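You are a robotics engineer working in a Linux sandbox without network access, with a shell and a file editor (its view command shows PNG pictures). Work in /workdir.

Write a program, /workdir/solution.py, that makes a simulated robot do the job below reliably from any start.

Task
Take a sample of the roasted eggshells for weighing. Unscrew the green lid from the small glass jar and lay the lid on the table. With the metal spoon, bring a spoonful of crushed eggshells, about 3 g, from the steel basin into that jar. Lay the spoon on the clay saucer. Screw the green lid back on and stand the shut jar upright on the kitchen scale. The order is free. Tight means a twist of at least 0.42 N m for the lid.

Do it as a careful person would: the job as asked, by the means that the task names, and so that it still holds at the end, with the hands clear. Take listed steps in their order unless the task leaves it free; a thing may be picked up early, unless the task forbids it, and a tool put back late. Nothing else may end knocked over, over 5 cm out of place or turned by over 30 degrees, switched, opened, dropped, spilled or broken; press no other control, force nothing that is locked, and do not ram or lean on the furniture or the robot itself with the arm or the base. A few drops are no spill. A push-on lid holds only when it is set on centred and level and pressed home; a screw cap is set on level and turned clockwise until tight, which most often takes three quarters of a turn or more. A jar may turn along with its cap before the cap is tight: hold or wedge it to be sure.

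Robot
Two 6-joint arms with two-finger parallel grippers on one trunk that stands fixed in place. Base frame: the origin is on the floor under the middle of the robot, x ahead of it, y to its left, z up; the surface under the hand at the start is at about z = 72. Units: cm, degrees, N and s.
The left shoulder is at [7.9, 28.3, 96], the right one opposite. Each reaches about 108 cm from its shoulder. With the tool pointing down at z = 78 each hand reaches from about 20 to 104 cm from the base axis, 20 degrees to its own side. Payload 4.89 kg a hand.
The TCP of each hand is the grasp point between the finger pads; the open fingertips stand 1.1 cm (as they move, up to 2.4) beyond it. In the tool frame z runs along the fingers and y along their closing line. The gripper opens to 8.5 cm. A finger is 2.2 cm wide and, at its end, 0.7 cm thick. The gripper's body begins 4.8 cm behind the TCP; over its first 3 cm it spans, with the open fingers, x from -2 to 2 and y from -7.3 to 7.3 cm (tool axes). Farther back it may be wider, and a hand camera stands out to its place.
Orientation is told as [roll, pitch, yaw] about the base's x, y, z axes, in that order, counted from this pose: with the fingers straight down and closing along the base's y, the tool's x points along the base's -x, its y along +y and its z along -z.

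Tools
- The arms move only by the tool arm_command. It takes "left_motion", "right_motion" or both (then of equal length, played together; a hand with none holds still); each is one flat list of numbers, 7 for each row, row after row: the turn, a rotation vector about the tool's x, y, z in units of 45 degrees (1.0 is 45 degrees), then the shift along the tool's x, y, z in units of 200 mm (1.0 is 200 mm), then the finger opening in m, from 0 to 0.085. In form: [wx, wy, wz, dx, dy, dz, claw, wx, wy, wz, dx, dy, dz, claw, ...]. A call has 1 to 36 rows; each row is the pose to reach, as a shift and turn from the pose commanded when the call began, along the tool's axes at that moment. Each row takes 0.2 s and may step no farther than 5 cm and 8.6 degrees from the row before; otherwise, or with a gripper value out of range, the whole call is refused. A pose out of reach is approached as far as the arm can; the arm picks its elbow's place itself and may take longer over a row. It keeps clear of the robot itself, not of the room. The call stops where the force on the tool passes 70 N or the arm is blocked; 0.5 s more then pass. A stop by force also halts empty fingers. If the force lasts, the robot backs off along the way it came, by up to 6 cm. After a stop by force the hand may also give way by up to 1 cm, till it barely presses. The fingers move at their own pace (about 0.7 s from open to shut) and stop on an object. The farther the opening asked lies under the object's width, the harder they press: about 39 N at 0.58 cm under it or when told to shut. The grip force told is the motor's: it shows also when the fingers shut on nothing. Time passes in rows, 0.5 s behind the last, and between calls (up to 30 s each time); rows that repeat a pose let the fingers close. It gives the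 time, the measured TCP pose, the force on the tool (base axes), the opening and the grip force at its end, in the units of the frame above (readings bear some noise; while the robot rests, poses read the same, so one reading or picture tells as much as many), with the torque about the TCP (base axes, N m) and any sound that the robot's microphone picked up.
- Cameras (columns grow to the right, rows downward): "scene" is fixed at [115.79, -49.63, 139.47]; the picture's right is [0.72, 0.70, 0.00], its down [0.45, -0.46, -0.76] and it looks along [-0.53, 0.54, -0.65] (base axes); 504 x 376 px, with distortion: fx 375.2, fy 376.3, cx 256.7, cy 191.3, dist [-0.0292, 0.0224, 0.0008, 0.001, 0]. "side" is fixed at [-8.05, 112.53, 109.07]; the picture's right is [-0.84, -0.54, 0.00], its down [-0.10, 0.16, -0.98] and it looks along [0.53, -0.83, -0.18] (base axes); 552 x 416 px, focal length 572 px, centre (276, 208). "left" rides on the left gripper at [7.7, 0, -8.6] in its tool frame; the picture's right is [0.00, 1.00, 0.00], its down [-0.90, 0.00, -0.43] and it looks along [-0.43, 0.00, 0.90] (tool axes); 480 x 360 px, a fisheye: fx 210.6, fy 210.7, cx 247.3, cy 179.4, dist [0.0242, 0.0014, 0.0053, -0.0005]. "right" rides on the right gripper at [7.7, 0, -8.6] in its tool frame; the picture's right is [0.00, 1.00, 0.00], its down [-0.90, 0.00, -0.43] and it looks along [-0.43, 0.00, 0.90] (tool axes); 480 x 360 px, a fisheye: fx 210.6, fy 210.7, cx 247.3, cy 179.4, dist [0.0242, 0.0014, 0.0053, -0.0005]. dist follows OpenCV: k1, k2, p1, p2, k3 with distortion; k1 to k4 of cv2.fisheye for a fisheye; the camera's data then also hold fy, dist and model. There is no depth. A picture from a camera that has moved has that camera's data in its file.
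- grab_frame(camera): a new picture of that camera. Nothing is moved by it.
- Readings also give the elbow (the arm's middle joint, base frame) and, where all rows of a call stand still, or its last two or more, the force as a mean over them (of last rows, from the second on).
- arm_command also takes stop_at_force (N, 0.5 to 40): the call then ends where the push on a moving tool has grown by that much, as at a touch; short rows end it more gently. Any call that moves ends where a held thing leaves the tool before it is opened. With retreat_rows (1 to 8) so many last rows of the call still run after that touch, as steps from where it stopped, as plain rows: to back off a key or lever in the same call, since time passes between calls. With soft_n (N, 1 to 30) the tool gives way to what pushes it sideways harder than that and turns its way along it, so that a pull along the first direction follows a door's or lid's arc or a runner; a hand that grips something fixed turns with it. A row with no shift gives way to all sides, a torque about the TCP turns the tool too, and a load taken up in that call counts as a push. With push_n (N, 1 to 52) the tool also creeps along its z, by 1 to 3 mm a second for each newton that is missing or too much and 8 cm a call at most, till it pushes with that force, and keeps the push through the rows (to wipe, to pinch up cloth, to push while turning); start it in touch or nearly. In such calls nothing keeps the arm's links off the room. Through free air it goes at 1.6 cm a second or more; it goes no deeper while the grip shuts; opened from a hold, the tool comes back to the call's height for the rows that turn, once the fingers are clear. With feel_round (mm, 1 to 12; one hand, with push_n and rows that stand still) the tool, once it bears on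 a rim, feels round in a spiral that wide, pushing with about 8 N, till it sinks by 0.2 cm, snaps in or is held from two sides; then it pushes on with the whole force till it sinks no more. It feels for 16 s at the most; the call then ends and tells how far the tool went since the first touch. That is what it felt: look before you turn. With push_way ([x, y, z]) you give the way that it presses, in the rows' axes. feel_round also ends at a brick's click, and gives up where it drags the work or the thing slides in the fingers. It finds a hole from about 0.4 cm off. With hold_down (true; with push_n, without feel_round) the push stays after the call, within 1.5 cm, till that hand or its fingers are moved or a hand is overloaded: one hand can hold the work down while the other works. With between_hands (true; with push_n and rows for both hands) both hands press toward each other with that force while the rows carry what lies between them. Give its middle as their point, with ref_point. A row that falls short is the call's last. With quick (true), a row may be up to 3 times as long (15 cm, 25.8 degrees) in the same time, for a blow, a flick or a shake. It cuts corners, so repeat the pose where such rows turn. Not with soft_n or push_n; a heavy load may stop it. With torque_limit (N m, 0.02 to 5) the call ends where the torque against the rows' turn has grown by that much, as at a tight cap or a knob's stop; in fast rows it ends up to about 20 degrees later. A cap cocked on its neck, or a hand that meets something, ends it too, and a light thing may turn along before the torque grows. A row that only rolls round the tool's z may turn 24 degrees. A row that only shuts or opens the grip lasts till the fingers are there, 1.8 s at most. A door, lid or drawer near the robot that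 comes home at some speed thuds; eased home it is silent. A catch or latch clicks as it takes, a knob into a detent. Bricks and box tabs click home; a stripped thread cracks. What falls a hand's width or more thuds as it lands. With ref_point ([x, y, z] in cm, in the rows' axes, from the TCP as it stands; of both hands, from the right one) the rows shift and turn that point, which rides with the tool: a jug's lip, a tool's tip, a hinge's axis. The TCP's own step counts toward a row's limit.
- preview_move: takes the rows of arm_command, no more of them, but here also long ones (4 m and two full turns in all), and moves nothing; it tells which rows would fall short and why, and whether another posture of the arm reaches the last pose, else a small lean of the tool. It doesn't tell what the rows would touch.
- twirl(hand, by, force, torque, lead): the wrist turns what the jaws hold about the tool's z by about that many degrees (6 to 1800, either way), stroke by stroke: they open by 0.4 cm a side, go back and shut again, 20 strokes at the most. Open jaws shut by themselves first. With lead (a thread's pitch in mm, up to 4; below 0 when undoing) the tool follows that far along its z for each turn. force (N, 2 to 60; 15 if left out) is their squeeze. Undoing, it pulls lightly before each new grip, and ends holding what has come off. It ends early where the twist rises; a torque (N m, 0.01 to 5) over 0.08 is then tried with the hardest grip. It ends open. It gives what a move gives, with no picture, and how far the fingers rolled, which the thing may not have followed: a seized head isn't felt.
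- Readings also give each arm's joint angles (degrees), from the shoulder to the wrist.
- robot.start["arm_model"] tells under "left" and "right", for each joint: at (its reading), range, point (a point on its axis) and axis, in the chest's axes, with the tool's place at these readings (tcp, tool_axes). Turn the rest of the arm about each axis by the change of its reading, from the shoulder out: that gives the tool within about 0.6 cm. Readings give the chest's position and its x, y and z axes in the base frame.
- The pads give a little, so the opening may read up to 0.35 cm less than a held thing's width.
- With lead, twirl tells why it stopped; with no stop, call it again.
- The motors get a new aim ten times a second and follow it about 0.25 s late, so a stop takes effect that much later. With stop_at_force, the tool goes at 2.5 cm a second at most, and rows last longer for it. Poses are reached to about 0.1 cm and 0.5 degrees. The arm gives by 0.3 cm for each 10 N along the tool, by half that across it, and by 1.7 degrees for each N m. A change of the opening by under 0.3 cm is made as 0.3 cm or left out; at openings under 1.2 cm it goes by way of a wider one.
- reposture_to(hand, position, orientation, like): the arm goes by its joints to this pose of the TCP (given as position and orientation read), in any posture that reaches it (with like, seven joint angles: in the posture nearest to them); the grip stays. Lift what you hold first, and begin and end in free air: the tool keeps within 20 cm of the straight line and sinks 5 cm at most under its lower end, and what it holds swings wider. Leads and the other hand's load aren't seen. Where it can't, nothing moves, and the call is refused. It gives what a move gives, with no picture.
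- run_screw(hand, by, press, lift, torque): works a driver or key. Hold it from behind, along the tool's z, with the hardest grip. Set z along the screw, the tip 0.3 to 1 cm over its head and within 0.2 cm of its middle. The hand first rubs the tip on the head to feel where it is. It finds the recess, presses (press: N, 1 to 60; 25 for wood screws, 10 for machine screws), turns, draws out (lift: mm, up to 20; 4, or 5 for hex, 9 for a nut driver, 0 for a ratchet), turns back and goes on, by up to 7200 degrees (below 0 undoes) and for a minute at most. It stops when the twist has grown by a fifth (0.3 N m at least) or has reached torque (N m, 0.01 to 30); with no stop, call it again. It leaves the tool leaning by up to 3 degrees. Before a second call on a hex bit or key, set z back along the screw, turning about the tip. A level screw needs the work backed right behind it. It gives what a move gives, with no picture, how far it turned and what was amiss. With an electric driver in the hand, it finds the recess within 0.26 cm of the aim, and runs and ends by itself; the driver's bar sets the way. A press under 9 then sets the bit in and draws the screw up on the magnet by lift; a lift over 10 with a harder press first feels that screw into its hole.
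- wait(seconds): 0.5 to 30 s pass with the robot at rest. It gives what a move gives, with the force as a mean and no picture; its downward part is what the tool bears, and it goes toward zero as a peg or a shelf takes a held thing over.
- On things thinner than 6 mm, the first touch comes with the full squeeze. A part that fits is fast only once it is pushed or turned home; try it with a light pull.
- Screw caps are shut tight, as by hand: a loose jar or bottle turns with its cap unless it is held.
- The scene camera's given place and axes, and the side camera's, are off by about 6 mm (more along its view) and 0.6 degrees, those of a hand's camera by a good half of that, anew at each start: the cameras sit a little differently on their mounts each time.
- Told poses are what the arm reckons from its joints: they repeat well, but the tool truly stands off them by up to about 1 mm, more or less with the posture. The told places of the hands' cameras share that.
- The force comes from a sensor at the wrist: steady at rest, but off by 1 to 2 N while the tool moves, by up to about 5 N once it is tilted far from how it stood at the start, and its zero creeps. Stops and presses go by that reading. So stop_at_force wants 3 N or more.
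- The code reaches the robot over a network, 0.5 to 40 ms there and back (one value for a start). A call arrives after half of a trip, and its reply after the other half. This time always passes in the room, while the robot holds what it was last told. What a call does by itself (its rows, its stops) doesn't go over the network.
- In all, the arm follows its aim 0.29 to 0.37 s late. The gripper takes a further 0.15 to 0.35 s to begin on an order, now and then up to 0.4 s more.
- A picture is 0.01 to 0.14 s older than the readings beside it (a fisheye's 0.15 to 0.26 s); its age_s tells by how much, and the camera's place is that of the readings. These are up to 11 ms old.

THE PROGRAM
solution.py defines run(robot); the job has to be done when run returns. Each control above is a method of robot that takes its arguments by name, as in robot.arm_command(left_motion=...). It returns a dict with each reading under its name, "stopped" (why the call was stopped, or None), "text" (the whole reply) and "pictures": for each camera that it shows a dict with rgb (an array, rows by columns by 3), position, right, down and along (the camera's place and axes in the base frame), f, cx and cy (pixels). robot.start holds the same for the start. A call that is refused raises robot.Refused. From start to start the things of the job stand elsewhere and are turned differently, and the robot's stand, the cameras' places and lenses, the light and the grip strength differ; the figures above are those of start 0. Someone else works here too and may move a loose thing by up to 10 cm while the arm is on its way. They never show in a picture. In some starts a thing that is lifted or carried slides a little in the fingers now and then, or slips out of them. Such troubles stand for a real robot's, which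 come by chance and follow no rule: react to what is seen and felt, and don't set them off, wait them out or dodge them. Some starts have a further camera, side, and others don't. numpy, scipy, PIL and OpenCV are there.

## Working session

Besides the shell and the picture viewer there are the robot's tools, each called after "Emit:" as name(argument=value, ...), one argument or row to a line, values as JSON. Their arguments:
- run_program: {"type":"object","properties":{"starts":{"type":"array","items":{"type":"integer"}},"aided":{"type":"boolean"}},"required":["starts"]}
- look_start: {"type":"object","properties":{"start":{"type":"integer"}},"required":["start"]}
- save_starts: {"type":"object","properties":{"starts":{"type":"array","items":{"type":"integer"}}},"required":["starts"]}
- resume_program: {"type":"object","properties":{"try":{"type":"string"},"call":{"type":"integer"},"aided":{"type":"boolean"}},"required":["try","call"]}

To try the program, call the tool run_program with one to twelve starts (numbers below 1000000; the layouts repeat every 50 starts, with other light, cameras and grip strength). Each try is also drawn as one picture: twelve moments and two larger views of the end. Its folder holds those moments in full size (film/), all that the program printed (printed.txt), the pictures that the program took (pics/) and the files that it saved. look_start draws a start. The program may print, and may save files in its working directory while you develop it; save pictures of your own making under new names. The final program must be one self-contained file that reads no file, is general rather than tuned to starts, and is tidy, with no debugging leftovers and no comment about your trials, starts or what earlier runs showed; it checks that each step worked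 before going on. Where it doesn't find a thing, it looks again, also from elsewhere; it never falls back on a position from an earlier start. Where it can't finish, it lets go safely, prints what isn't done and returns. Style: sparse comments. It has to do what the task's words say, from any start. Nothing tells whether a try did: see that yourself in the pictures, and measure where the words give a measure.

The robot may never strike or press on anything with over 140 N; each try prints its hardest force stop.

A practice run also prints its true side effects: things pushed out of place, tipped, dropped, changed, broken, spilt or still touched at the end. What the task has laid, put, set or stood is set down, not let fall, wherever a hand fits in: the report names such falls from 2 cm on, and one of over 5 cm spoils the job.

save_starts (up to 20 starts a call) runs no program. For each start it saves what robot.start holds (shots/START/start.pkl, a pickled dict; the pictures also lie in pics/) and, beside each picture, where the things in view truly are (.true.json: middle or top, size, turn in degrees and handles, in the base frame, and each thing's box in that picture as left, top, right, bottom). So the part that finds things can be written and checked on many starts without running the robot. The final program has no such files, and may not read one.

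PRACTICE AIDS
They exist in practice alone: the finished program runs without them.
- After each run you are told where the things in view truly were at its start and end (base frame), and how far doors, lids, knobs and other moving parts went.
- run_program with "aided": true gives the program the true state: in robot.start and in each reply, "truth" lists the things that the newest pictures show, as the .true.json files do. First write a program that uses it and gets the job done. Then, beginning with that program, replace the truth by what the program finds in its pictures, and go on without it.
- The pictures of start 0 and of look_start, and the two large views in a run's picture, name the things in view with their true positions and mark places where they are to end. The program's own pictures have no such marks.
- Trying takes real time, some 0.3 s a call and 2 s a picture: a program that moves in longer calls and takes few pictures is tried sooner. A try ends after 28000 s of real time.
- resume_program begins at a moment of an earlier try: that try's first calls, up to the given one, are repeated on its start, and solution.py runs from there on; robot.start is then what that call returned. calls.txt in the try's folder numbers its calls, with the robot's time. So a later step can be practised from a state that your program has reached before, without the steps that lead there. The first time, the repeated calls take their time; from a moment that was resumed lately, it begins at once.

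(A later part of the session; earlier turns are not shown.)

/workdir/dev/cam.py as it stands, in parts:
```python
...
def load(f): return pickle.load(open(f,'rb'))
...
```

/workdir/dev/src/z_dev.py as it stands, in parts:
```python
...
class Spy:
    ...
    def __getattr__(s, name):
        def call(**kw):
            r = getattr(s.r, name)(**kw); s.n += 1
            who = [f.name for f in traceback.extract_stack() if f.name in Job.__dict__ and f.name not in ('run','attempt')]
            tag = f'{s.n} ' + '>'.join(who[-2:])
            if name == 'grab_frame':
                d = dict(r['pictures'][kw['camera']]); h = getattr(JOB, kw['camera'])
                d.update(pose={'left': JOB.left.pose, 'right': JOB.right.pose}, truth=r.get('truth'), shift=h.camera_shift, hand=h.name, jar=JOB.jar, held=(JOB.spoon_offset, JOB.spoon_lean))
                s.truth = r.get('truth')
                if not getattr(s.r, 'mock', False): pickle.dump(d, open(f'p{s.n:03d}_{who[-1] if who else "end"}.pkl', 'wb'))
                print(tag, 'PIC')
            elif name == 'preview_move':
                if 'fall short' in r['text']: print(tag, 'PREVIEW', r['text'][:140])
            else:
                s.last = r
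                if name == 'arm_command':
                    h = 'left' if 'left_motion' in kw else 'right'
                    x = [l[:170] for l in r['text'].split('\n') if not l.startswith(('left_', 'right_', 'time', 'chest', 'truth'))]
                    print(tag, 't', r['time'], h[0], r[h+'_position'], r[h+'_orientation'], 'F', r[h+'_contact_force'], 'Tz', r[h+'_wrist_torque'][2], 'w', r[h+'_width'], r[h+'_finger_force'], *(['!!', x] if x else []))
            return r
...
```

```bash
cd /workdir/dev; ./lg 011_start25 15 260 | cut -c1-190
```

```text
15 search t 13.0 l [51.96 31.99 98.04] [0.1 20.0 0.1] F [1.0 -0.3 -0.6] Tz -0.04 w 8.53 0.1
 FIND spoon [39.7 38.54 72. ] yaw 215.5 score 0.43 z 72.00 TRUE [39.96 38.95 72.9 ] yaw -142.0 tilt 0 ERR [-0.27 -0.41]
19 search t 17.5 l [54.02 7.97 97.99] [0.3 20.1 0.1] F [-0.1 -0.3 -0.4] Tz -0.03 w 8.53 0.0
 FIND lid [36.32 -5.04 83.1 ] yaw 0.0 score 0.47 z 83.94 TRUE [37. -4.8 82.4] yaw 137.0 tilt 0 ERR [-0.68 -0.24]
22 hover_over_lid t 21.0 l [36.28 -5.1 87.65] [-0.1 -0.1 0.0] F [-0.2 0.5 -0.4] Tz 0.01 w 8.53 0.1
 FIND lid [36.62 -5.13 83.1 ] yaw 0.0 score 0.55 z 82.89 TRUE [37. -4.8 82.4] yaw 137.0 tilt 0 ERR [-0.38 -0.33]
25 calibrate t 23.4 l [36.31 -5.12 87.64] [-0.1 0.0 45.3] F [-0.5 -0.1 0.1] Tz -0.01 w 8.53 0.1
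 FIND lid [36.87 -5.42 83.1 ] yaw 0.0 score 0.56 z 82.80 TRUE [37. -4.8 82.4] yaw 137.0 tilt 0 ERR [-0.13 -0.62]
28 calibrate t 26.1 l [36.31 -5.12 87.65] [-0.2 0.0 -44.9] F [-0.2 0.8 0.2] Tz -0.04 w 8.53 0.0
 FIND lid [36.58 -4.72 83.1 ] yaw 0.0 score 0.54 z 82.85 TRUE [37. -4.8 82.4] yaw 137.0 tilt 0 ERR [-0.42 0.08]
31 calibrate t 28.5 l [36.31 -5.13 87.65] [-0.2 0.0 0.2] F [-0.4 0.0 -0.1] Tz 0.0 w 8.53 0.0
 FIND lid [36.66 -5.15 83.1 ] yaw 0.0 score 0.56 z 82.90 TRUE [37. -4.8 82.4] yaw 137.0 tilt 0 ERR [-0.34 -0.35]
34 hover_over_lid t 30.4 l [36.67 -5.16 87.68] [-0.2 0.0 0.0] F [-0.3 0.2 0.0] Tz -0.02 w 8.53 0.0
 FIND lid [37.16 -4.9 83.1 ] yaw 0.0 score 0.55 z 83.14 TRUE [37. -4.8 82.4] yaw 137.0 tilt 0 ERR [ 0.16 -0.1 ]
37 hover_over_lid t 32.3 l [37.15 -4.93 87.67] [-0.2 0.0 0.0] F [-1.0 -0.1 0.1] Tz -0.01 w 8.53 0.0
 FIND lid [37.11 -4.89 83.1 ] yaw 0.0 score 0.55 z 83.05 TRUE [37. -4.8 82.4] yaw 137.0 tilt 0 ERR [ 0.11 -0.09]
40 carry_jar t 34.3 l [37.19 -4.97 86.13] [-0.2 0.0 0.0] F [-0.8 0.2 0.5] Tz -0.01 w 8.53 0.1
41 carry_jar t 36.1 l [37.13 -4.9 83.23] [-0.2 0.0 0.0] F [-0.4 -0.4 -0.1] Tz -0.02 w 8.53 0.0
42 carry_jar t 37.9 l [37.14 -4.86 83.27] [-0.1 0.0 0.0] F [-0.7 0.5 0.3] Tz -0.02 w 7.16 30.9
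43 carry_jar t 40.4 l [43.74 5.75 86.96] [-0.1 0.0 0.0] F [-0.8 0.3 -0.4] Tz -0.03 w 0.72 1.3 !! ['stopped in row 9 (left hand): the held thing left the tool; the commanded pose is now the m
Trying to steady the jar: the left arm stopped: stopped in row 9 (left hand): the held thing left the tool; the commanded pose is now the measured one.
45 free_hands t 42.9 l [43.74 5.74 86.96] [-0.1 -0.1 0.0] F [-0.4 0.6 -0.3] Tz -0.03 w 1.48 0.0
46 free_hands t 43.7 l [43.73 5.76 88.13] [-0.2 -0.1 0.0] F [-1.3 0.1 -0.1] Tz -0.03 w 1.48 0.1
47 free_hands t 45.5 l [43.73 5.76 88.12] [-0.1 -0.1 0.0] F [-1.1 0.4 -0.1] Tz -0.03 w 8.53 0.0
49 free_hands t 47.4 r [48.01 -68.03 102.02] [-0.1 -0.1 0.2] F [0.0 -0.8 0.2] Tz 0.01 w 8.53 0.1
50 hover_over_lid t 49.2 l [37.07 -4.92 87.6] [-0.1 -0.1 0.0] F [-1.3 0.8 -0.2] Tz 0.0 w 8.53 0.0
 FIND lid [41.21 1.67 83.1 ] yaw 0.0 score 0.46 z 83.42 TRUE [41.1 1.9 82.4] yaw 135.0 tilt 0 ERR [ 0.11 -0.23]
53 hover_over_lid t 51.8 l [41.2 1.68 87.57] [-0.2 -0.1 0.0] F [-1.0 0.3 -0.3] Tz -0.01 w 8.53 0.1
 FIND lid [41.19 1.72 83.1 ] yaw 0.0 score 0.54 z 82.92 TRUE [41.1 1.9 82.4] yaw 135.0 tilt 0 ERR [ 0.09 -0.18]
56 carry_jar t 53.7 l [41.12 1.74 86.12] [-0.1 -0.1 0.0] F [-0.8 0.7 -0.4] Tz -0.03 w 8.53 0.0
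57 carry_jar t 55.5 l [41.18 1.75 83.18] [-0.1 -0.1 0.0] F [-0.5 0.4 0.1] Tz 0.0 w 8.53 0.1
58 carry_jar t 57.6 l [41.18 1.77 83.2] [-0.2 -0.1 0.0] F [-0.5 1.0 0.0] Tz -0.01 w 7.12 30.8
59 carry_jar t 61.8 l [55.21 24.18 84.3] [-0.2 -0.1 0.0] F [-0.2 0.5 -2.5] Tz -0.04 w 7.12 30.5
60 carry_jar t 63.6 l [55.21 24.23 83.19] [-0.2 -0.1 0.0] F [-0.4 0.1 -2.1] Tz 0.02 w 7.12 30.2 !! [TOUCH]
61 carry_jar t 64.9 l [55.21 24.23 83.2] [-0.2 -0.1 0.0] F [-0.7 0.1 0.1] Tz 0.01 w 8.53 0.1
62 hover_over_lid t 65.9 l [55.2 24.22 87.59] [-0.2 -0.1 0.0] F [-0.8 -0.2 -0.8] Tz -0.02 w 8.53 0.0
 FIND lid [55.19 24.14 83.1 ] yaw 0.0 score 0.52 z 83.41 TRUE [55.2 24.3 82.4] yaw 134.0 tilt 0 ERR [-0.01 -0.16]
65 steady_jar t 70.1 l [55.2 24.16 92.09] [0.2 -0.1 -90.1] F [-1.0 0.3 -0.3] Tz 0.0 w 8.53 0.0
66 steady_jar t 75.3 r [54.91 12.17 93.94] [0.0 -59.9 90.3] F [-0.2 0.3 1.3] Tz -0.02 w 8.53 0.1
67 steady_jar t 76.7 r [54.91 19.12 81.88] [0.1 -59.9 90.2] F [0.7 1.8 1.7] Tz 0.11 w 8.53 0.0
 FIND lid [55.26 24.07 83.1 ] yaw 0.0 score 0.51 z 83.30 TRUE [55.2 24.3 82.4] yaw 134.0 tilt 0 ERR [ 0.06 -0.23]
70 steady_jar t 80.3 r [54.95 20.14 77.38] [0.1 -59.9 90.1] F [-0.3 0.7 1.7] Tz -0.04 w 8.53 0.1
 FIND lid [55.25 24.07 83.1 ] yaw 0.0 score 0.49 z 83.27 TRUE [55.2 24.3 82.4] yaw 134.0 tilt 0 ERR [ 0.05 -0.23]
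73 steady_jar t 82.8 r [54.97 21.7 77.44] [0.0 -59.9 90.2] F [0.4 0.8 1.7] Tz 0.07 w 8.53 0.0
74 steady_jar t 84.3 r [54.98 21.69 77.45] [0.0 -59.9 90.2] F [1.0 0.6 2.4] Tz 0.05 w 8.0 2.2
75 steady_jar t 85.5 r [54.98 21.71 77.34] [0.0 -59.9 90.2] F [0.8 0.6 1.2] Tz 0.12 w 8.48 0.1
76 steady_jar t 87.0 r [55.01 23.15 77.37] [0.0 -59.9 90.2] F [-1.0 0.4 1.5] Tz -0.12 w 8.48 0.1
77 steady_jar t 88.8 r [55.0 23.14 77.38] [0.0 -59.9 90.2] F [-1.0 0.0 1.5] Tz -0.1 w 8.08 30.7
 FIND lid [55.04 24.17 83.1 ] yaw 0.0 score 0.44 z 83.30 TRUE [55. 24.4 82.4] yaw 135.0 tilt 0 ERR [ 0.04 -0.23]
80 hover_over_lid t 91.0 l [55.01 24.2 87.56] [0.1 -0.1 -90.0] F [-0.3 0.7 -0.8] Tz -0.01 w 8.53 0.0
 FIND lid [55.02 24.04 83.1 ] yaw 0.0 score 0.44 z 83.42 TRUE [55. 24.4 82.4] yaw 135.0 tilt 0 ERR [ 0.02 -0.36]
83 open_jar t 94.3 l [54.98 24.08 87.61] [0.1 -0.1 -135.2] F [-0.5 0.8 0.6] Tz -0.03 w 8.53 0.1
 FIND lid [55.11 24.13 83.1 ] yaw 0.0 score 0.50 z 83.21 TRUE [55. 24.4 82.4] yaw 135.0 tilt 0 ERR [ 0.11 -0.27]
86 unscrew t 96.2 l [55.0 24.06 86.1] [0.1 -0.1 -135.1] F [-0.3 0.4 0.4] Tz 0.0 w 8.53 0.1
87 unscrew t 98.0 l [54.99 24.08 83.23] [0.1 -0.1 -135.1] F [-1.1 0.3 -0.2] Tz 0.0 w 8.53 0.1
89 unscrew t 101.1 l [54.96 24.14 83.27] [-0.2 -0.1 -135.1] F [-3.6 3.1 3.9] Tz -0.01 w 7.16 30.8
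90 unscrew t 104.2 l [55.11 24.14 83.4] [0.0 0.0 -45.3] F [1.4 3.6 2.7] Tz -0.1 w 7.16 30.5
91 unscrew t 105.4 l [55.05 24.17 83.49] [0.0 0.1 -45.2] F [1.4 2.7 -5.1] Tz -0.06 w 7.16 30.6
93 unscrew t 107.2 l [55.08 24.14 83.39] [-0.1 0.1 -45.2] F [-1.1 4.3 2.5] Tz -0.07 w 7.16 30.5
94 unscrew t 108.9 l [55.08 24.16 83.39] [-0.1 0.0 -45.3] F [-1.1 0.7 0.1] Tz -0.04 w 8.53 0.1
95 unscrew t 110.5 l [55.01 24.07 83.3] [-0.2 0.0 -135.4] F [-0.6 0.3 0.1] Tz -0.02 w 8.53 0.1
97 unscrew t 113.6 l [54.96 24.14 83.34] [-0.3 0.0 -135.1] F [-3.4 2.3 2.9] Tz -0.01 w 7.08 30.3
98 unscrew t 116.7 l [55.06 24.13 83.48] [0.0 0.1 -44.9] F [0.8 3.1 2.5] Tz -0.08 w 7.08 30.6
99 unscrew t 117.9 l [55.06 24.09 83.61] [0.0 0.2 -44.9] F [0.4 3.2 -4.9] Tz -0.09 w 7.08 30.3
101 unscrew t 119.7 l [55.01 24.15 83.46] [-0.1 0.1 -44.8] F [0.1 3.7 1.4] Tz -0.1 w 7.08 30.4
102 unscrew t 121.8 l [55.05 24.18 83.47] [-0.2 0.0 -44.9] F [-1.1 -0.3 -0.6] Tz -0.01 w 8.53 0.1
103 unscrew t 123.4 l [55.07 24.03 83.39] [-0.1 -0.1 -135.1] F [-0.4 1.1 0.4] Tz -0.03 w 8.53 0.1
105 unscrew t 126.5 l [55.01 24.12 83.5] [-0.4 -0.1 -134.8] F [-4.3 3.9 3.1] Tz 0.0 w 7.16 30.6
106 unscrew t 129.6 l [55.08 24.12 83.58] [-0.2 0.0 -45.3] F [0.3 3.4 3.0] Tz -0.11 w 7.16 31.2
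107 unscrew t 130.8 l [55.07 24.09 83.7] [-0.1 0.2 -45.3] F [0.6 3.7 -4.6] Tz -0.09 w 7.16 30.1
109 unscrew t 132.6 l [55.04 24.1 83.61] [-0.2 0.1 -45.2] F [-0.2 3.7 2.6] Tz -0.07 w 7.16 30.8
110 unscrew t 134.7 l [55.05 24.19 83.58] [-0.3 0.0 -45.2] F [-0.9 0.3 -0.1] Tz -0.01 w 8.53 0.1
111 unscrew t 136.3 l [55.04 24.05 83.48] [-0.1 0.0 -135.3] F [-0.9 -0.1 0.2] Tz 0.01 w 8.53 0.1
113 unscrew t 139.2 l [54.98 24.14 83.57] [-0.3 0.0 -135.1] F [-2.9 3.2 2.0] Tz 0.0 w 7.08 31.1
114 unscrew t 142.3 l [55.08 24.1 83.59] [0.2 0.1 -44.8] F [-1.3 3.5 0.3] Tz -0.01 w 7.08 29.8
115 unscrew t 143.5 l [55.03 24.1 83.99] [0.2 0.0 -45.0] F [0.1 1.8 -0.5] Tz -0.03 w 7.08 30.8
117 unscrew t 145.5 l [55.04 24.13 84.34] [0.2 0.0 -45.0] F [-0.4 0.9 -0.3] Tz -0.01 w 7.08 30.7
119 unscrew t 147.8 l [54.98 24.04 85.55] [0.2 0.0 -45.0] F [-0.3 0.2 -0.3] Tz -0.02 w 7.08 30.7
120 lay_lid t 151.0 l [39.52 19.9 75.33] [-0.1 -0.1 14.7] F [-0.4 0.4 0.5] Tz -0.01 w 7.08 30.5
121 lay_lid t 153.2 l [39.59 19.91 73.64] [0.0 0.0 14.7] F [-1.0 0.5 0.1] Tz -0.01 w 7.08 30.5 !! [TOUCH]
122 lay_lid t 154.7 l [39.58 19.91 73.64] [0.0 0.0 14.7] F [-1.0 0.6 -0.1] Tz 0.0 w 8.53 0.1
123 hover_over_lid t 155.7 l [39.57 19.92 78.03] [-0.1 -0.1 14.7] F [-0.3 -0.1 -0.3] Tz -0.03 w 8.53 0.1
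 FIND lid [39.43 19.76 73.5 ] yaw 0.0 score 0.57 z 73.72 TRUE [39.4 19.9 72.7] yaw -166.0 tilt 0 ERR [ 0.03 -0.14]
127 take_spoon t 159.3 l [39.67 38.54 88.13] [-0.3 30.0 35.2] F [0.9 -0.9 -0.7] Tz -0.12 w 8.53 0.0
 FIND spoon [40.07 38.7 72. ] yaw 216.4 score 0.27 z 72.00 TRUE [39.96 38.95 72.9 ] yaw -142.0 tilt 0 ERR [ 0.11 -0.25]
131 take_spoon t 162.0 l [40.03 38.69 78.52] [0.0 30.1 36.3] F [-0.4 -0.4 0.2] Tz -0.03 w 8.53 0.1
 FIND spoon [40.2 38.85 72. ] yaw 217.0 score 0.43 z 72.00 TRUE [39.96 38.95 72.9 ] yaw -142.0 tilt 0 ERR [ 0.23 -0.09]
134 take_spoon t 165.3 l [40.17 38.86 76.96] [0.0 30.0 36.7] F [0.2 -0.2 0.2] Tz -0.03 w 0.0 25.7
135 take_spoon t 167.3 l [40.18 38.88 75.57] [0.0 29.9 36.8] F [0.3 -0.4 1.5] Tz -0.09 w 0.0 25.0 !! [TOUCH]
136 take_spoon t 168.4 l [40.18 38.88 76.04] [0.0 29.9 36.7] F [-0.8 0.4 -0.8] Tz 0.01 w 0.0 24.9
137 take_spoon t 169.6 l [40.18 38.88 76.04] [0.0 29.9 36.7] F [-0.8 0.1 -0.8] Tz 0.0 w 2.4 0.1
138 take_spoon t 171.6 l [40.2 38.89 74.62] [0.0 29.9 36.7] F [0.2 0.0 0.8] Tz -0.05 w 2.4 0.0 !! [TOUCH]
139 take_spoon t 172.4 l [40.22 38.84 74.71] [0.0 29.9 36.7] F [0.0 0.1 -0.2] Tz -0.03 w 2.4 0.0
140 take_spoon t 173.7 l [40.23 38.84 74.72] [0.0 29.9 36.7] F [0.1 -0.1 -0.5] Tz -0.04 w 0.96 30.8
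141 take_spoon t 174.9 l [40.2 38.87 78.79] [0.0 29.8 36.7] F [0.3 -0.3 -0.7] Tz -0.07 w 0.96 30.7
142 fill_jar t 181.6 l [62.3 21.44 94.86] [0.2 29.9 -149.7] F [-2.1 1.5 -1.4] Tz -0.12 w 0.96 31.0
143 sweep t 182.6 l [62.27 21.42 92.23] [0.4 41.9 -149.9] F [-2.2 1.5 -1.0] Tz -0.17 w 0.96 30.9
 HELD [ 63.28 21.92 89.53 28.16 -13.38 0. ] change [ 0.51 0.22 -0.03 -1.74 -1.38 0. ] score 0.44 mid [65.67 23.2 91.1 ] ([65.3 23.1 91.1] 30.0 12)
 GRAMS spoon 0.14 skim 1.15
146 sweep t 185.9 l [63.32 20.02 94.69] [0.3 -6.1 -150.1] F [-1.1 -0.1 -0.7] Tz 0.0 w 0.96 30.9
147 sweep t 190.3 l [62.29 21.45 89.4] [0.0 53.6 -149.9] F [-1.9 1.4 -1.9] Tz -0.17 w 0.96 30.5
148 sweep t 191.3 l [61.75 21.26 92.27] [-0.1 40.7 -150.2] F [-1.5 1.4 -1.8] Tz -0.15 w 0.96 31.1
 HELD [ 62.41 21.63 89.54 27.99 -13.78 0. ] change [-0.32 -0.09 -0. -1.81 -1.6 0. ] score 0.40 mid [64.8 22.9 91.13] ([64.8 23.0 91.0] 30.0 11)
 GRAMS spoon 1.61 skim 1.15
151 sweep t 194.7 l [63.09 26.02 94.71] [0.2 -7.9 -150.3] F [-0.4 0.5 -0.3] Tz -0.03 w 0.96 30.6
152 sweep t 199.3 l [62.63 21.64 89.48] [-0.1 52.2 -149.9] F [-1.6 1.9 -1.3] Tz -0.22 w 0.96 30.6
153 sweep t 200.4 l [62.17 21.28 92.26] [0.0 38.9 -150.0] F [-1.3 1.2 -1.3] Tz -0.14 w 0.96 30.4
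 HELD [ 62.42 21.51 89.5 28.61 -14.27 0. ] change [-0.31 -0.14 -0.01 -1.39 -2.29 0. ] score 0.28 mid [64.78 22.8 91.11] ([65.2 23.1 90.9] 30.0 9)
 GRAMS spoon 3.12 skim 1.27
156 sweep t 206.2 l [47.45 19.66 92.62] [0.0 -15.1 -150.2] F [1.0 0.1 0.1] Tz -0.06 w 0.96 30.9
157 sweep t 208.8 l [56.85 25.01 94.22] [0.1 -70.2 -150.1] F [0.9 -1.1 -1.2] Tz -0.2 w 0.92 31.2
158 sweep t 211.7 l [46.23 18.9 99.42] [0.2 -5.4 -150.1] F [0.1 -0.1 -0.3] Tz -0.03 w 0.92 31.0
159 sweep t 213.9 l [62.53 21.56 92.3] [0.1 36.8 -149.7] F [-1.5 0.7 -0.8] Tz -0.09 w 0.92 30.7
 HELD [62.61 21.62 89.54 28.27 -7.56 0. ] change [-0.07 -0.08 0.01 -2.03 4.41 0. ] score 0.45 mid [65.13 22.98 90.82] ([65.0 23.0 90.6] 30.0 7)
 GRAMS spoon 0.13 skim 1.28
162 lay_spoon t 218.7 l [49.95 42.73 76.75] [0.0 29.2 -105.2] F [-0.5 0.7 -0.6] Tz -0.02 w 0.92 30.5
163 lay_spoon t 221.0 l [49.95 42.75 74.9] [0.0 29.3 -105.1] F [0.5 0.1 0.4] Tz 0.02 w 0.92 30.5 !! [TOUCH]
164 lay_spoon t 222.4 l [49.94 42.75 74.9] [-0.1 29.3 -105.2] F [0.3 0.4 -0.9] Tz 0.03 w 2.36 0.1
165 lay_spoon t 223.7 l [49.93 42.77 78.86] [0.0 29.3 -105.2] F [-1.4 1.1 -1.5] Tz -0.12 w 2.36 0.1
166 lay_spoon t 225.8 l [49.93 42.76 88.1] [0.1 29.4 -105.2] F [-0.4 1.1 -1.1] Tz -0.06 w 8.48 0.1
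167 look_into_jar t 228.0 l [55.03 20.79 88.07] [0.3 25.1 -89.9] F [-0.4 1.1 -0.4] Tz -0.04 w 8.48 0.0
 GRAMS jar 3.20
170 hover_over_lid t 233.5 l [39.46 19.81 78.04] [0.1 0.4 15.4] F [-0.4 0.3 0.3] Tz -0.01 w 8.48 0.0
 FIND lid [39.41 19.78 73.5 ] yaw 0.0 score 0.57 z 73.71 TRUE [39.4 19.9 72.7] yaw -166.0 tilt 0 ERR [ 0.01 -0.12]
173 set_lid_on t 235.4 l [39.39 19.81 76.47] [0.0 -0.1 15.4] F [-1.1 0.5 0.3] Tz -0.02 w 8.48 0.1
174 set_lid_on t 237.2 l [39.42 19.78 73.82] [0.0 0.0 15.4] F [-0.9 -0.1 0.1] Tz 0.0 w 8.48 0.0
175 set_lid_on t 239.2 l [39.41 19.79 73.84] [0.0 0.0 15.4] F [-0.3 -0.4 2.4] Tz -0.04 w 7.08 30.8
176 set_lid_on t 242.9 l [55.0 24.04 85.59] [0.0 0.1 -45.2] F [-0.6 0.6 0.1] Tz 0.0 w 7.08 29.8
177 set_lid_on t 243.7 l [55.04 24.06 85.01] [0.0 0.0 -45.1] F [-0.6 -0.4 -0.4] Tz -0.02 w 7.08 30.3
178 set_lid_on t 245.9 l [55.03 24.08 84.2] [0.1 0.1 -45.1] F [-1.1 -1.0 1.3] Tz -0.03 w 7.08 30.5 !! [TOUCH]
179 set_lid_on t 247.2 l [55.03 24.09 84.2] [0.1 0.1 -45.1] F [-0.9 0.0 1.0] Tz -0.02 w 7.08 30.1 !! [TOUCH]
180 set_lid_on t 248.0 l [55.02 24.1 84.99] [0.0 0.0 -45.1] F [-0.6 0.5 -1.3] Tz -0.03 w 7.04 30.2
181 set_lid_on t 248.8 l [55.24 23.89 85.02] [0.0 0.1 -45.1] F [-1.1 0.2 -0.6] Tz 0.02 w 7.04 29.9
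182 set_lid_on t 251.3 l [55.25 23.87 83.92] [0.0 0.1 -45.1] F [-0.8 0.4 0.6] Tz -0.02 w 7.04 29.4 !! [TOUCH]
183 set_lid_on t 252.8 l [55.25 23.87 83.92] [0.0 0.1 -45.1] F [-1.0 0.5 0.3] Tz -0.02 w 8.53 0.1
184 screw_tight t 253.6 l [55.25 23.88 83.92] [0.0 0.1 -45.1] F [-0.9 0.5 0.1] Tz -0.01 w 8.53 0.1
185 screw_tight t 254.4 l [55.01 24.07 83.5] [0.0 0.1 -45.1] F [-1.3 0.2 0.6] Tz -0.01 w 8.53 0.0
186 screw_tight t 256.5 l [55.02 24.07 83.53] [0.0 0.0 -45.1] F [-1.0 0.1 0.4] Tz -0.01 w 7.16 30.6
187 screw_tight t 262.3 l [54.68 24.01 83.65] [-0.5 0.1 -126.4] F [-0.9 1.1 0.4] Tz 0.01 w 7.16 30.7 !! [TORQUE]
188 screw_tight t 263.2 l [54.7 23.96 83.66] [0.0 0.0 -129.1] F [-1.6 2.4 0.3] Tz -0.01 w 7.16 30.8
189 screw_tight t 264.0 l [54.77 24.04 83.68] [0.0 0.0 -132.3] F [-1.1 1.5 -0.4] Tz 0.0 w 7.16 30.8
190 screw_tight t 264.9 l [54.68 23.98 83.72] [-0.1 0.0 -134.9] F [-1.1 1.5 0.0] Tz 0.01 w 7.16 30.6
191 screw_tight t 265.7 l [54.72 23.96 83.77] [-0.3 0.1 -137.9] F [-2.7 2.9 1.0] Tz 0.02 w 7.16 30.5
192 screw_tight t 266.5 l [54.68 24.01 83.71] [-0.3 0.2 -141.2] F [-2.2 2.7 1.8] Tz 0.04 w 7.16 30.5
193 screw_tight t 267.4 l [54.68 24.03 83.75] [-0.2 -0.1 -144.3] F [-2.5 1.5 2.3] Tz 0.02 w 7.16 31.3
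194 screw_tight t 268.2 l [54.7 24.03 83.76] [-0.3 0.0 -146.9] F [-3.5 2.5 2.0] Tz 0.04 w 7.16 30.8
195 screw_tight t 269.0 l [54.66 24.06 83.78] [0.0 0.2 -150.0] F [-3.1 2.4 2.5] Tz 0.06 w 7.16 31.3
196 screw_tight t 270.7 l [54.66 24.07 83.8] [-0.1 0.2 -150.0] F [-0.7 0.7 0.0] Tz -0.01 w 8.48 0.0
197 screw_tight t 272.5 l [54.73 23.99 83.65] [-0.3 -0.1 -44.7] F [-0.6 0.1 0.1] Tz 0.01 w 8.48 0.2
198 screw_tight t 273.4 l [55.06 24.05 83.56] [-0.5 -0.1 -44.8] F [-0.8 0.3 0.6] Tz -0.01 w 8.48 0.2
199 screw_tight t 279.0 l [55.13 23.96 84.02] [-2.0 -0.2 -44.6] F [-2.2 0.6 12.1] Tz 0.12 w 7.08 30.5
200 screw_tight t 279.9 l [55.3 23.91 84.44] [-2.4 -0.5 -47.1] F [1.9 1.0 10.1] Tz -0.57 w 6.6 30.0 !! [TORQUE]
201 screw_tight t 281.4 l [55.3 23.9 84.55] [-1.3 -0.8 -48.6] F [-1.2 -1.4 13.4] Tz 0.03 w 6.52 30.8
202 screw_tight t 282.2 l [55.31 23.89 84.58] [-0.9 -0.8 -50.9] F [0.2 -0.8 11.6] Tz 0.38 w 6.52 30.3
203 screw_tight t 283.7 l [55.31 23.92 84.75] [0.0 -0.4 -54.9] F [-2.1 -0.7 16.2] Tz -0.01 w 6.2 27.9
204 screw_tight t 284.6 l [55.29 23.8 84.74] [0.1 -0.4 -57.7] F [-2.4 -2.3 16.6] Tz 0.03 w 6.12 25.6
205 screw_tight t 286.3 l [55.19 23.86 84.73] [-0.1 -0.5 -60.7] F [-4.2 -3.8 16.4] Tz 0.06 w 6.0 27.2
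206 screw_tight t 287.1 l [55.19 23.8 84.76] [0.0 -0.3 -63.7] F [-3.2 -4.9 17.1] Tz 0.11 w 5.96 26.8
207 screw_tight t 288.0 l [55.19 23.78 84.74] [-0.4 -0.1 -66.4] F [-3.8 -5.3 17.7] Tz 0.17 w 5.92 25.1
208 screw_tight t 288.8 l [55.15 23.76 84.75] [-0.3 -0.2 -69.2] F [-6.0 -5.2 18.0] Tz 0.17 w 5.92 24.8
209 screw_tight t 291.4 l [55.13 23.69 85.02] [-0.7 -0.1 -69.1] F [-0.9 0.8 0.2] Tz 0.0 w 8.53 0.0
210 screw_tight t 292.4 l [55.22 23.95 84.07] [1.3 -0.7 -45.8] F [-1.0 -0.4 0.1] Tz 0.0 w 8.53 0.0
Trying to screw the lid on: the left arm stopped: it fell short.
212 free_hands t 294.5 l [55.2 23.96 88.05] [-0.1 -0.4 -45.9] F [-0.6 0.1 -0.5] Tz -0.02 w 8.53 0.0
213 free_hands t 295.3 l [55.2 23.95 88.04] [-0.2 -0.4 -45.9] F [-0.7 0.3 -0.5] Tz -0.02 w 8.53 0.0
214 open_jar t 298.7 l [55.04 24.03 87.53] [-0.1 -0.1 -135.0] F [-0.8 0.5 -0.7] Tz -0.01 w 8.53 0.0
 FIND lid [54.22 23.54 83.1 ] yaw 0.0 score 0.40 z 83.27 TRUE [53.9 23.7 83. ] yaw 7.0 tilt 23 ERR [ 0.32 -0.16]
217 unscrew t 300.7 l [54.16 23.56 86.08] [-0.1 0.0 -134.9] F [-0.7 0.2 -0.5] Tz -0.01 w 8.53 0.0
218 unscrew t 302.5 l [54.19 23.56 83.2] [-0.1 -0.1 -134.9] F [-0.7 0.7 0.5] Tz -0.01 w 8.53 0.1
220 unscrew t 305.4 l [54.16 23.56 83.21] [-0.2 -0.1 -134.9] F [-1.5 0.4 2.5] Tz 0.0 w 7.16 30.3
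221 unscrew t 309.0 l [54.95 23.53 83.81] [1.2 -0.7 -46.1] F [21.4 -1.6 6.6] Tz -0.77 w 7.16 30.8
Trying to screw the lid on: the left arm stopped: it fell short.
223 free_hands t 312.3 l [55.25 23.54 83.79] [1.4 -0.9 -46.5] F [-0.7 0.9 -0.5] Tz -0.01 w 8.53 0.9
224 free_hands t 313.3 l [54.33 23.6 87.56] [-1.2 -0.2 -44.9] F [-0.3 0.5 0.2] Tz -0.02 w 8.53 0.1
225 free_hands t 314.2 l [54.3 23.59 87.53] [-1.2 -0.1 -45.0] F [-0.4 0.8 0.3] Tz -0.02 w 8.53 0.1
226 open_jar t 317.8 l [55.01 24.02 87.58] [-0.4 -0.3 -135.1] F [-0.7 -0.1 -0.6] Tz -0.01 w 8.53 0.0
 FIND lid None TRUE [54.6 19.6 75.6] yaw -173.0 tilt 96
230 search t 324.1 l [52.08 31.96 98.03] [0.0 20.6 -0.2] F [0.8 0.0 -0.7] Tz -0.03 w 8.53 0.0
 FIND lid None TRUE [54.7 19.7 75.6] yaw -173.0 tilt 96
234 search t 327.0 l [66.09 27.91 101.94] [0.0 5.4 -0.3] F [-0.6 0.1 -0.5] Tz -0.01 w 8.53 0.1
 FIND lid None TRUE [54.7 19.7 75.6] yaw -173.0 tilt 96
238 search t 330.5 l [42.03 17.96 96.07] [0.3 15.3 -0.2] F [-0.6 0.4 -0.5] Tz 0.0 w 8.53 0.1
 FIND lid None TRUE [54.8 19.7 75.6] yaw -172.0 tilt 96
242 search t 333.4 l [54.02 7.94 97.98] [0.2 20.4 -0.2] F [-0.4 0.2 0.2] Tz -0.02 w 8.53 0.1
 FIND lid None TRUE [54.9 19.7 75.6] yaw -172.0 tilt 96
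246 search t 336.2 l [66.03 7.88 101.87] [0.3 15.6 -0.2] F [-0.7 -0.4 -0.2] Tz -0.04 w 8.53 0.0
 FIND lid [92.98 6.57 73.5 ] yaw 0.0 score 0.30 z 73.66 TRUE [54.9 19.7 75.6] yaw -172.0 tilt 96 ERR [ 38.08 -13.13]
250 search t 340.8 l [47.87 47.99 97.9] [-0.2 19.7 0.2] F [-0.1 -0.5 0.5] Tz -0.06 w 8.53 0.0
 FIND lid None TRUE [54.9 19.7 75.6] yaw -172.0 tilt 96
253 search PREVIEW left hand would fall short: row 6 7 (row 6: the arm would meet the other arm; short by 4.5 cm and 0.0 degrees; no clear posture reaches the
254 hover_over_lid t 347.1 l [90.92 8.29 88.82] [0.7 1.3 149.1] F [0.3 2.1 7.4] Tz -0.01 w 8.53 1.0 !! ['left hand out of reach approached as far as the arm can: row 22 (row 22: joint 3 at i
Trying to screw the lid on: the left arm stopped: it fell short.
256 free_hands t 349.0 l [90.91 8.29 88.81] [0.8 1.3 149.2] F [0.8 2.1 6.9] Tz 0.05 w 8.53 0.9
257 hover_over_lid t 350.0 l [90.93 8.23 88.8] [0.5 1.3 149.3] F [-1.8 2.9 7.3] Tz -0.11 w 8.53 1.1 !! ['left hand out of reach approached as far as the arm can: row 2 (row 2: joint 3 at its
Trying to screw the lid on: the left arm stopped: it fell short.
259 free_hands t 351.9 l [90.94 8.22 88.8] [0.5 1.3 149.3] F [-1.3 3.4 7.8] Tz -0.12 w 8.53 1.4
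260 open_jar t 359.7 l [57.93 22.82 87.83] [-0.3 0.9 -112.6] F [-0.8 0.6 -0.1] Tz 0.0 w 8.53 0.1
```

View /workdir/runs/011_start25/film.png

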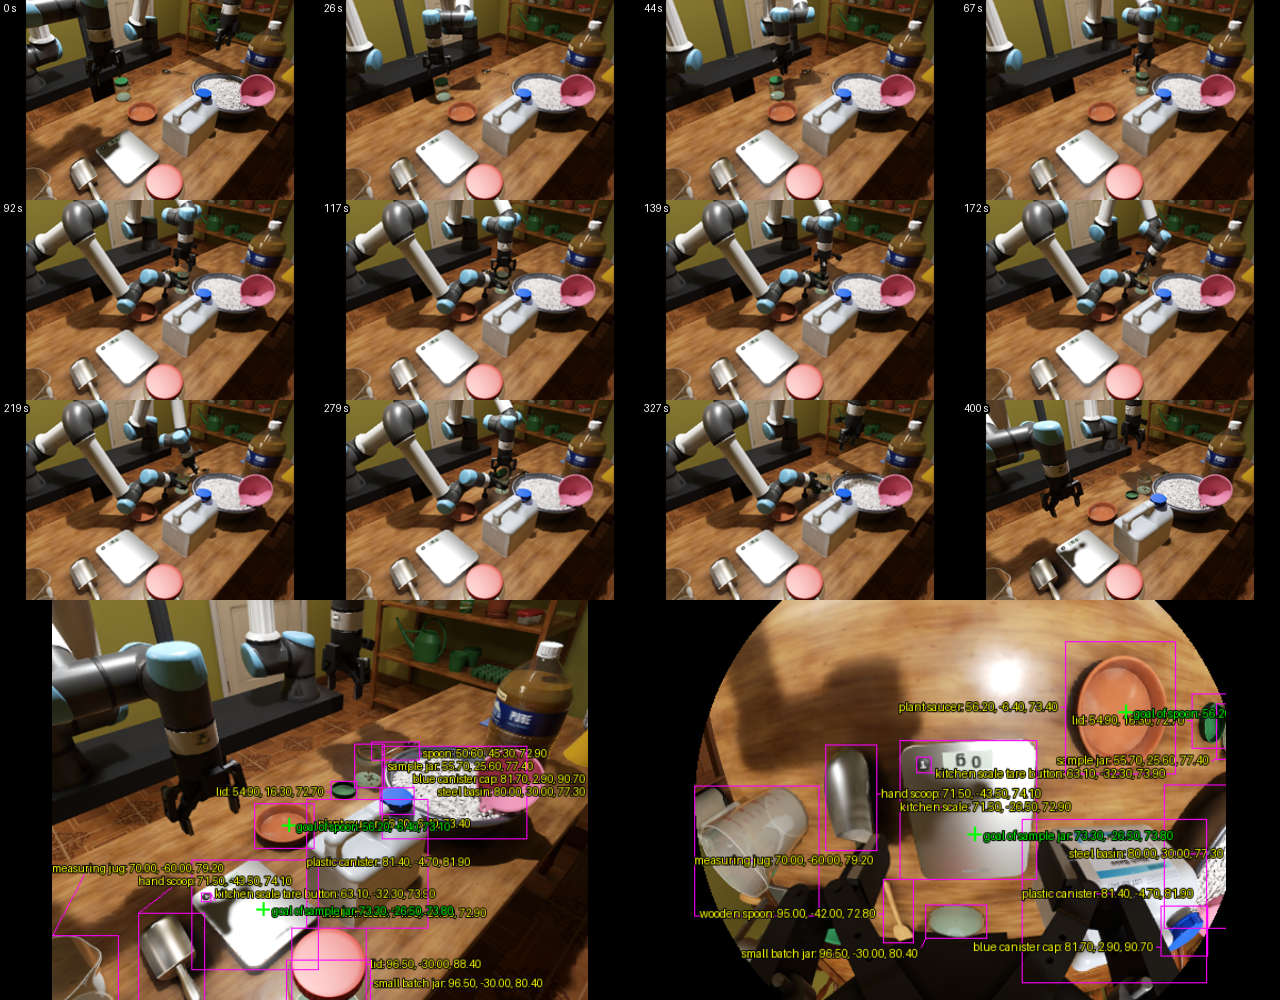

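```bash
cd /workdir/dev; cat mont.py; ls ../runs/011_start2/*.pkl ../runs/011_start11/*.pkl | grep -E "inspect|into|end" ; python3 - <<'EOF'
import pickle,glob
for s in (3,31,11,2,25):
    last=None
    for f in sorted(glob.glob(f'../runs/011_start{s}/p*.pkl')):
        p=pickle.load(open(f,'rb'))
        t=[(t['centre'],t['yaw'],t['tilt'],t['size']) for t in p['truth'] if t['name']=='sample jar']
        if t and t!=last: print(s,f.split('/')[-1],t); last=t
    print([t for t in p['truth'] if t['name']=='lid'][:1])
EOF
```

```text
import sys,pickle,cv2,numpy as np
# mont.py out scale cols files...
out,sc,cols=sys.argv[1],float(sys.argv[2]),int(sys.argv[3])
ims=[]
import os
for f in sys.argv[4:]:
    if not os.path.exists(f.split('@')[0]):
        if ims: ims.append(ims[0]*0)
        continue
    crop=None
    if '@' in f: f,c=f.split('@'); crop=[int(x) for x in c.split(',')]
    im=pickle.load(open(f,'rb'))['rgb'][:,:,::-1].copy() if f.endswith('.pkl') else cv2.imread(f)
    if crop: im=im[crop[1]:crop[3],crop[0]:crop[2]]
    if not ims: W,H=int(im.shape[1]*sc),int(im.shape[0]*sc)
    im=cv2.resize(im,(W,H),interpolation=cv2.INTER_CUBIC if sc>=1 else cv2.INTER_AREA)
    cv2.putText(im,f.split('/')[-1][:-4],(5,15),0,0.5,(0,255,255),1)
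    ims.append(im)
while len(ims)%cols: ims.append(ims[0]*0)
cv2.imwrite(out,np.vstack([np.hstack(ims[i:i+cols]) for i in range(0,len(ims),cols)]))ls: cannot access '../runs/011_start2/*.pkl': No such file or directory
ls: cannot access '../runs/011_start11/*.pkl': No such file or directory
Traceback (most recent call last):
  File "<stdin>", line 8, in <module>
NameError: name 'p' is not defined
```

```bash
cd /workdir/runs; ls 011_start2 | head -20; ls 011_start2/pics | head -8; ls 011_start2/pics | wc -l; cat 011_start2/pics/$(ls 011_start2/pics | grep json | sed -n 12p) | head -c 1500; head -30 011_start2/calls.txt
```

```text
calls.txt
film
film.png
pics
printed.txt
solution.py
000_left.json
000_left.png
000_right.json
000_right.png
000_scene.json
000_scene.png
000_side.json
000_side.png
116
{"position": [52.02, 10.78, 96.26], "right": [0.708, 0.7062, -0.0027], "down": [0.6376, -0.6375, 0.4326], "along": [0.3039, -0.308, -0.9015], "f": 210.6, "cx": 247.3, "cy": 179.4, "fy": 210.7, "dist": [0.0242, 0.0014, 0.0053, -0.0005], "model": "fisheye", "age_s": 0.235}1 0.0 s preview_move
2 1.7 s arm_command
3 2.7 s wait
4 2.7 s grab_frame
5 3.1 s preview_move
6 4.0 s arm_command
7 5.0 s wait
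8 5.0 s grab_frame
9 8.4 s arm_command
10 8.4 s preview_move
11 9.9 s arm_command
12 10.9 s wait
13 10.9 s grab_frame
14 11.1 s preview_move
15 12.9 s arm_command
16 13.9 s wait
17 13.9 s grab_frame
18 15.2 s preview_move
19 17.7 s arm_command
20 18.7 s wait
21 18.7 s grab_frame
22 20.5 s arm_command
23 21.5 s wait
24 21.5 s grab_frame
25 22.9 s arm_command
26 23.9 s wait
27 23.9 s grab_frame
28 25.7 s arm_command
29 26.7 s wait
30 26.7 s grab_frame
```

```bash
cd /workdir/dev; sed -i "s/if not getattr(s.r, 'mock', False):/if type(s.r).__name__ != 'Mock':/; s/('left_', 'right_', 'time', 'chest', 'truth')/('left_', 'right_', 'time', 'chest', 'truth', 'left joints', 'right joints')/" src/z_dev.py
cat > topkl.py <<'EOF'
import sys,glob,json,pickle,cv2,re
for d in sys.argv[1:]:
    L=[l.split() for l in open(d+'/printed.txt') if l.rstrip().endswith(' PIC')]
    F=[f for f in sorted(glob.glob(d+'/pics/*.png')) if '/000_' not in f]
    assert len(L)==len(F),(len(L),len(F))
    for l,f in zip(L,F):
        p=json.load(open(f[:-3]+'json')); p['rgb']=cv2.imread(f)[:,:,::-1].copy(); p['truth']=[]
        pickle.dump(p,open(f"{d}/p{int(l[0]):03d}_{l[1].split('>')[-1] if len(l)>2 else 'end'}.pkl",'wb'))
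EOF
python3 topkl.py ../runs/011_*; cd ../runs; ls 011*/*{inspect,into,end}*.pkl
python3 ../dev/mont.py ../dev/m.png 2 8 $(for f in 011*/*inspect*.pkl; do echo $f@197,20,297,140; done)
python3 ../dev/mont.py ../dev/m2.png 2 4 $(for f in 011*/*into*.pkl; do echo $f@147,80,347,280; done) 011_start{2,11}/*end.pkl@147,60,347,260
```

```text
011_start11/p141_inspect_spoon.pkl
011_start11/p146_inspect_spoon.pkl
011_start11/p152_inspect_spoon.pkl
011_start11/p160_look_into_jar.pkl
011_start11/p277_end.pkl
011_start2/p151_inspect_spoon.pkl
011_start2/p156_inspect_spoon.pkl
011_start2/p161_inspect_spoon.pkl
011_start2/p166_inspect_spoon.pkl
011_start2/p171_inspect_spoon.pkl
011_start2/p176_inspect_spoon.pkl
011_start2/p189_look_into_jar.pkl
011_start2/p209_inspect_spoon.pkl
011_start2/p214_inspect_spoon.pkl
011_start2/p219_inspect_spoon.pkl
011_start2/p225_inspect_spoon.pkl
011_start2/p234_look_into_jar.pkl
011_start2/p375_end.pkl
011_start25/p145_inspect_spoon.pkl
011_start25/p150_inspect_spoon.pkl
011_start25/p155_inspect_spoon.pkl
011_start25/p161_inspect_spoon.pkl
011_start25/p169_look_into_jar.pkl
011_start3/p129_inspect_spoon.pkl
011_start3/p134_inspect_spoon.pkl
011_start3/p140_inspect_spoon.pkl
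011_start3/p149_look_into_jar.pkl
011_start3/p322_end.pkl
011_start31/p156_inspect_spoon.pkl
011_start31/p161_inspect_spoon.pkl
011_start31/p166_inspect_spoon.pkl
011_start31/p171_inspect_spoon.pkl
011_start31/p176_inspect_spoon.pkl
011_start31/p181_inspect_spoon.pkl
011_start31/p187_inspect_spoon.pkl
011_start31/p195_look_into_jar.pkl
011_start31/p368_end.pkl
011_start34/p143_end.pkl
```

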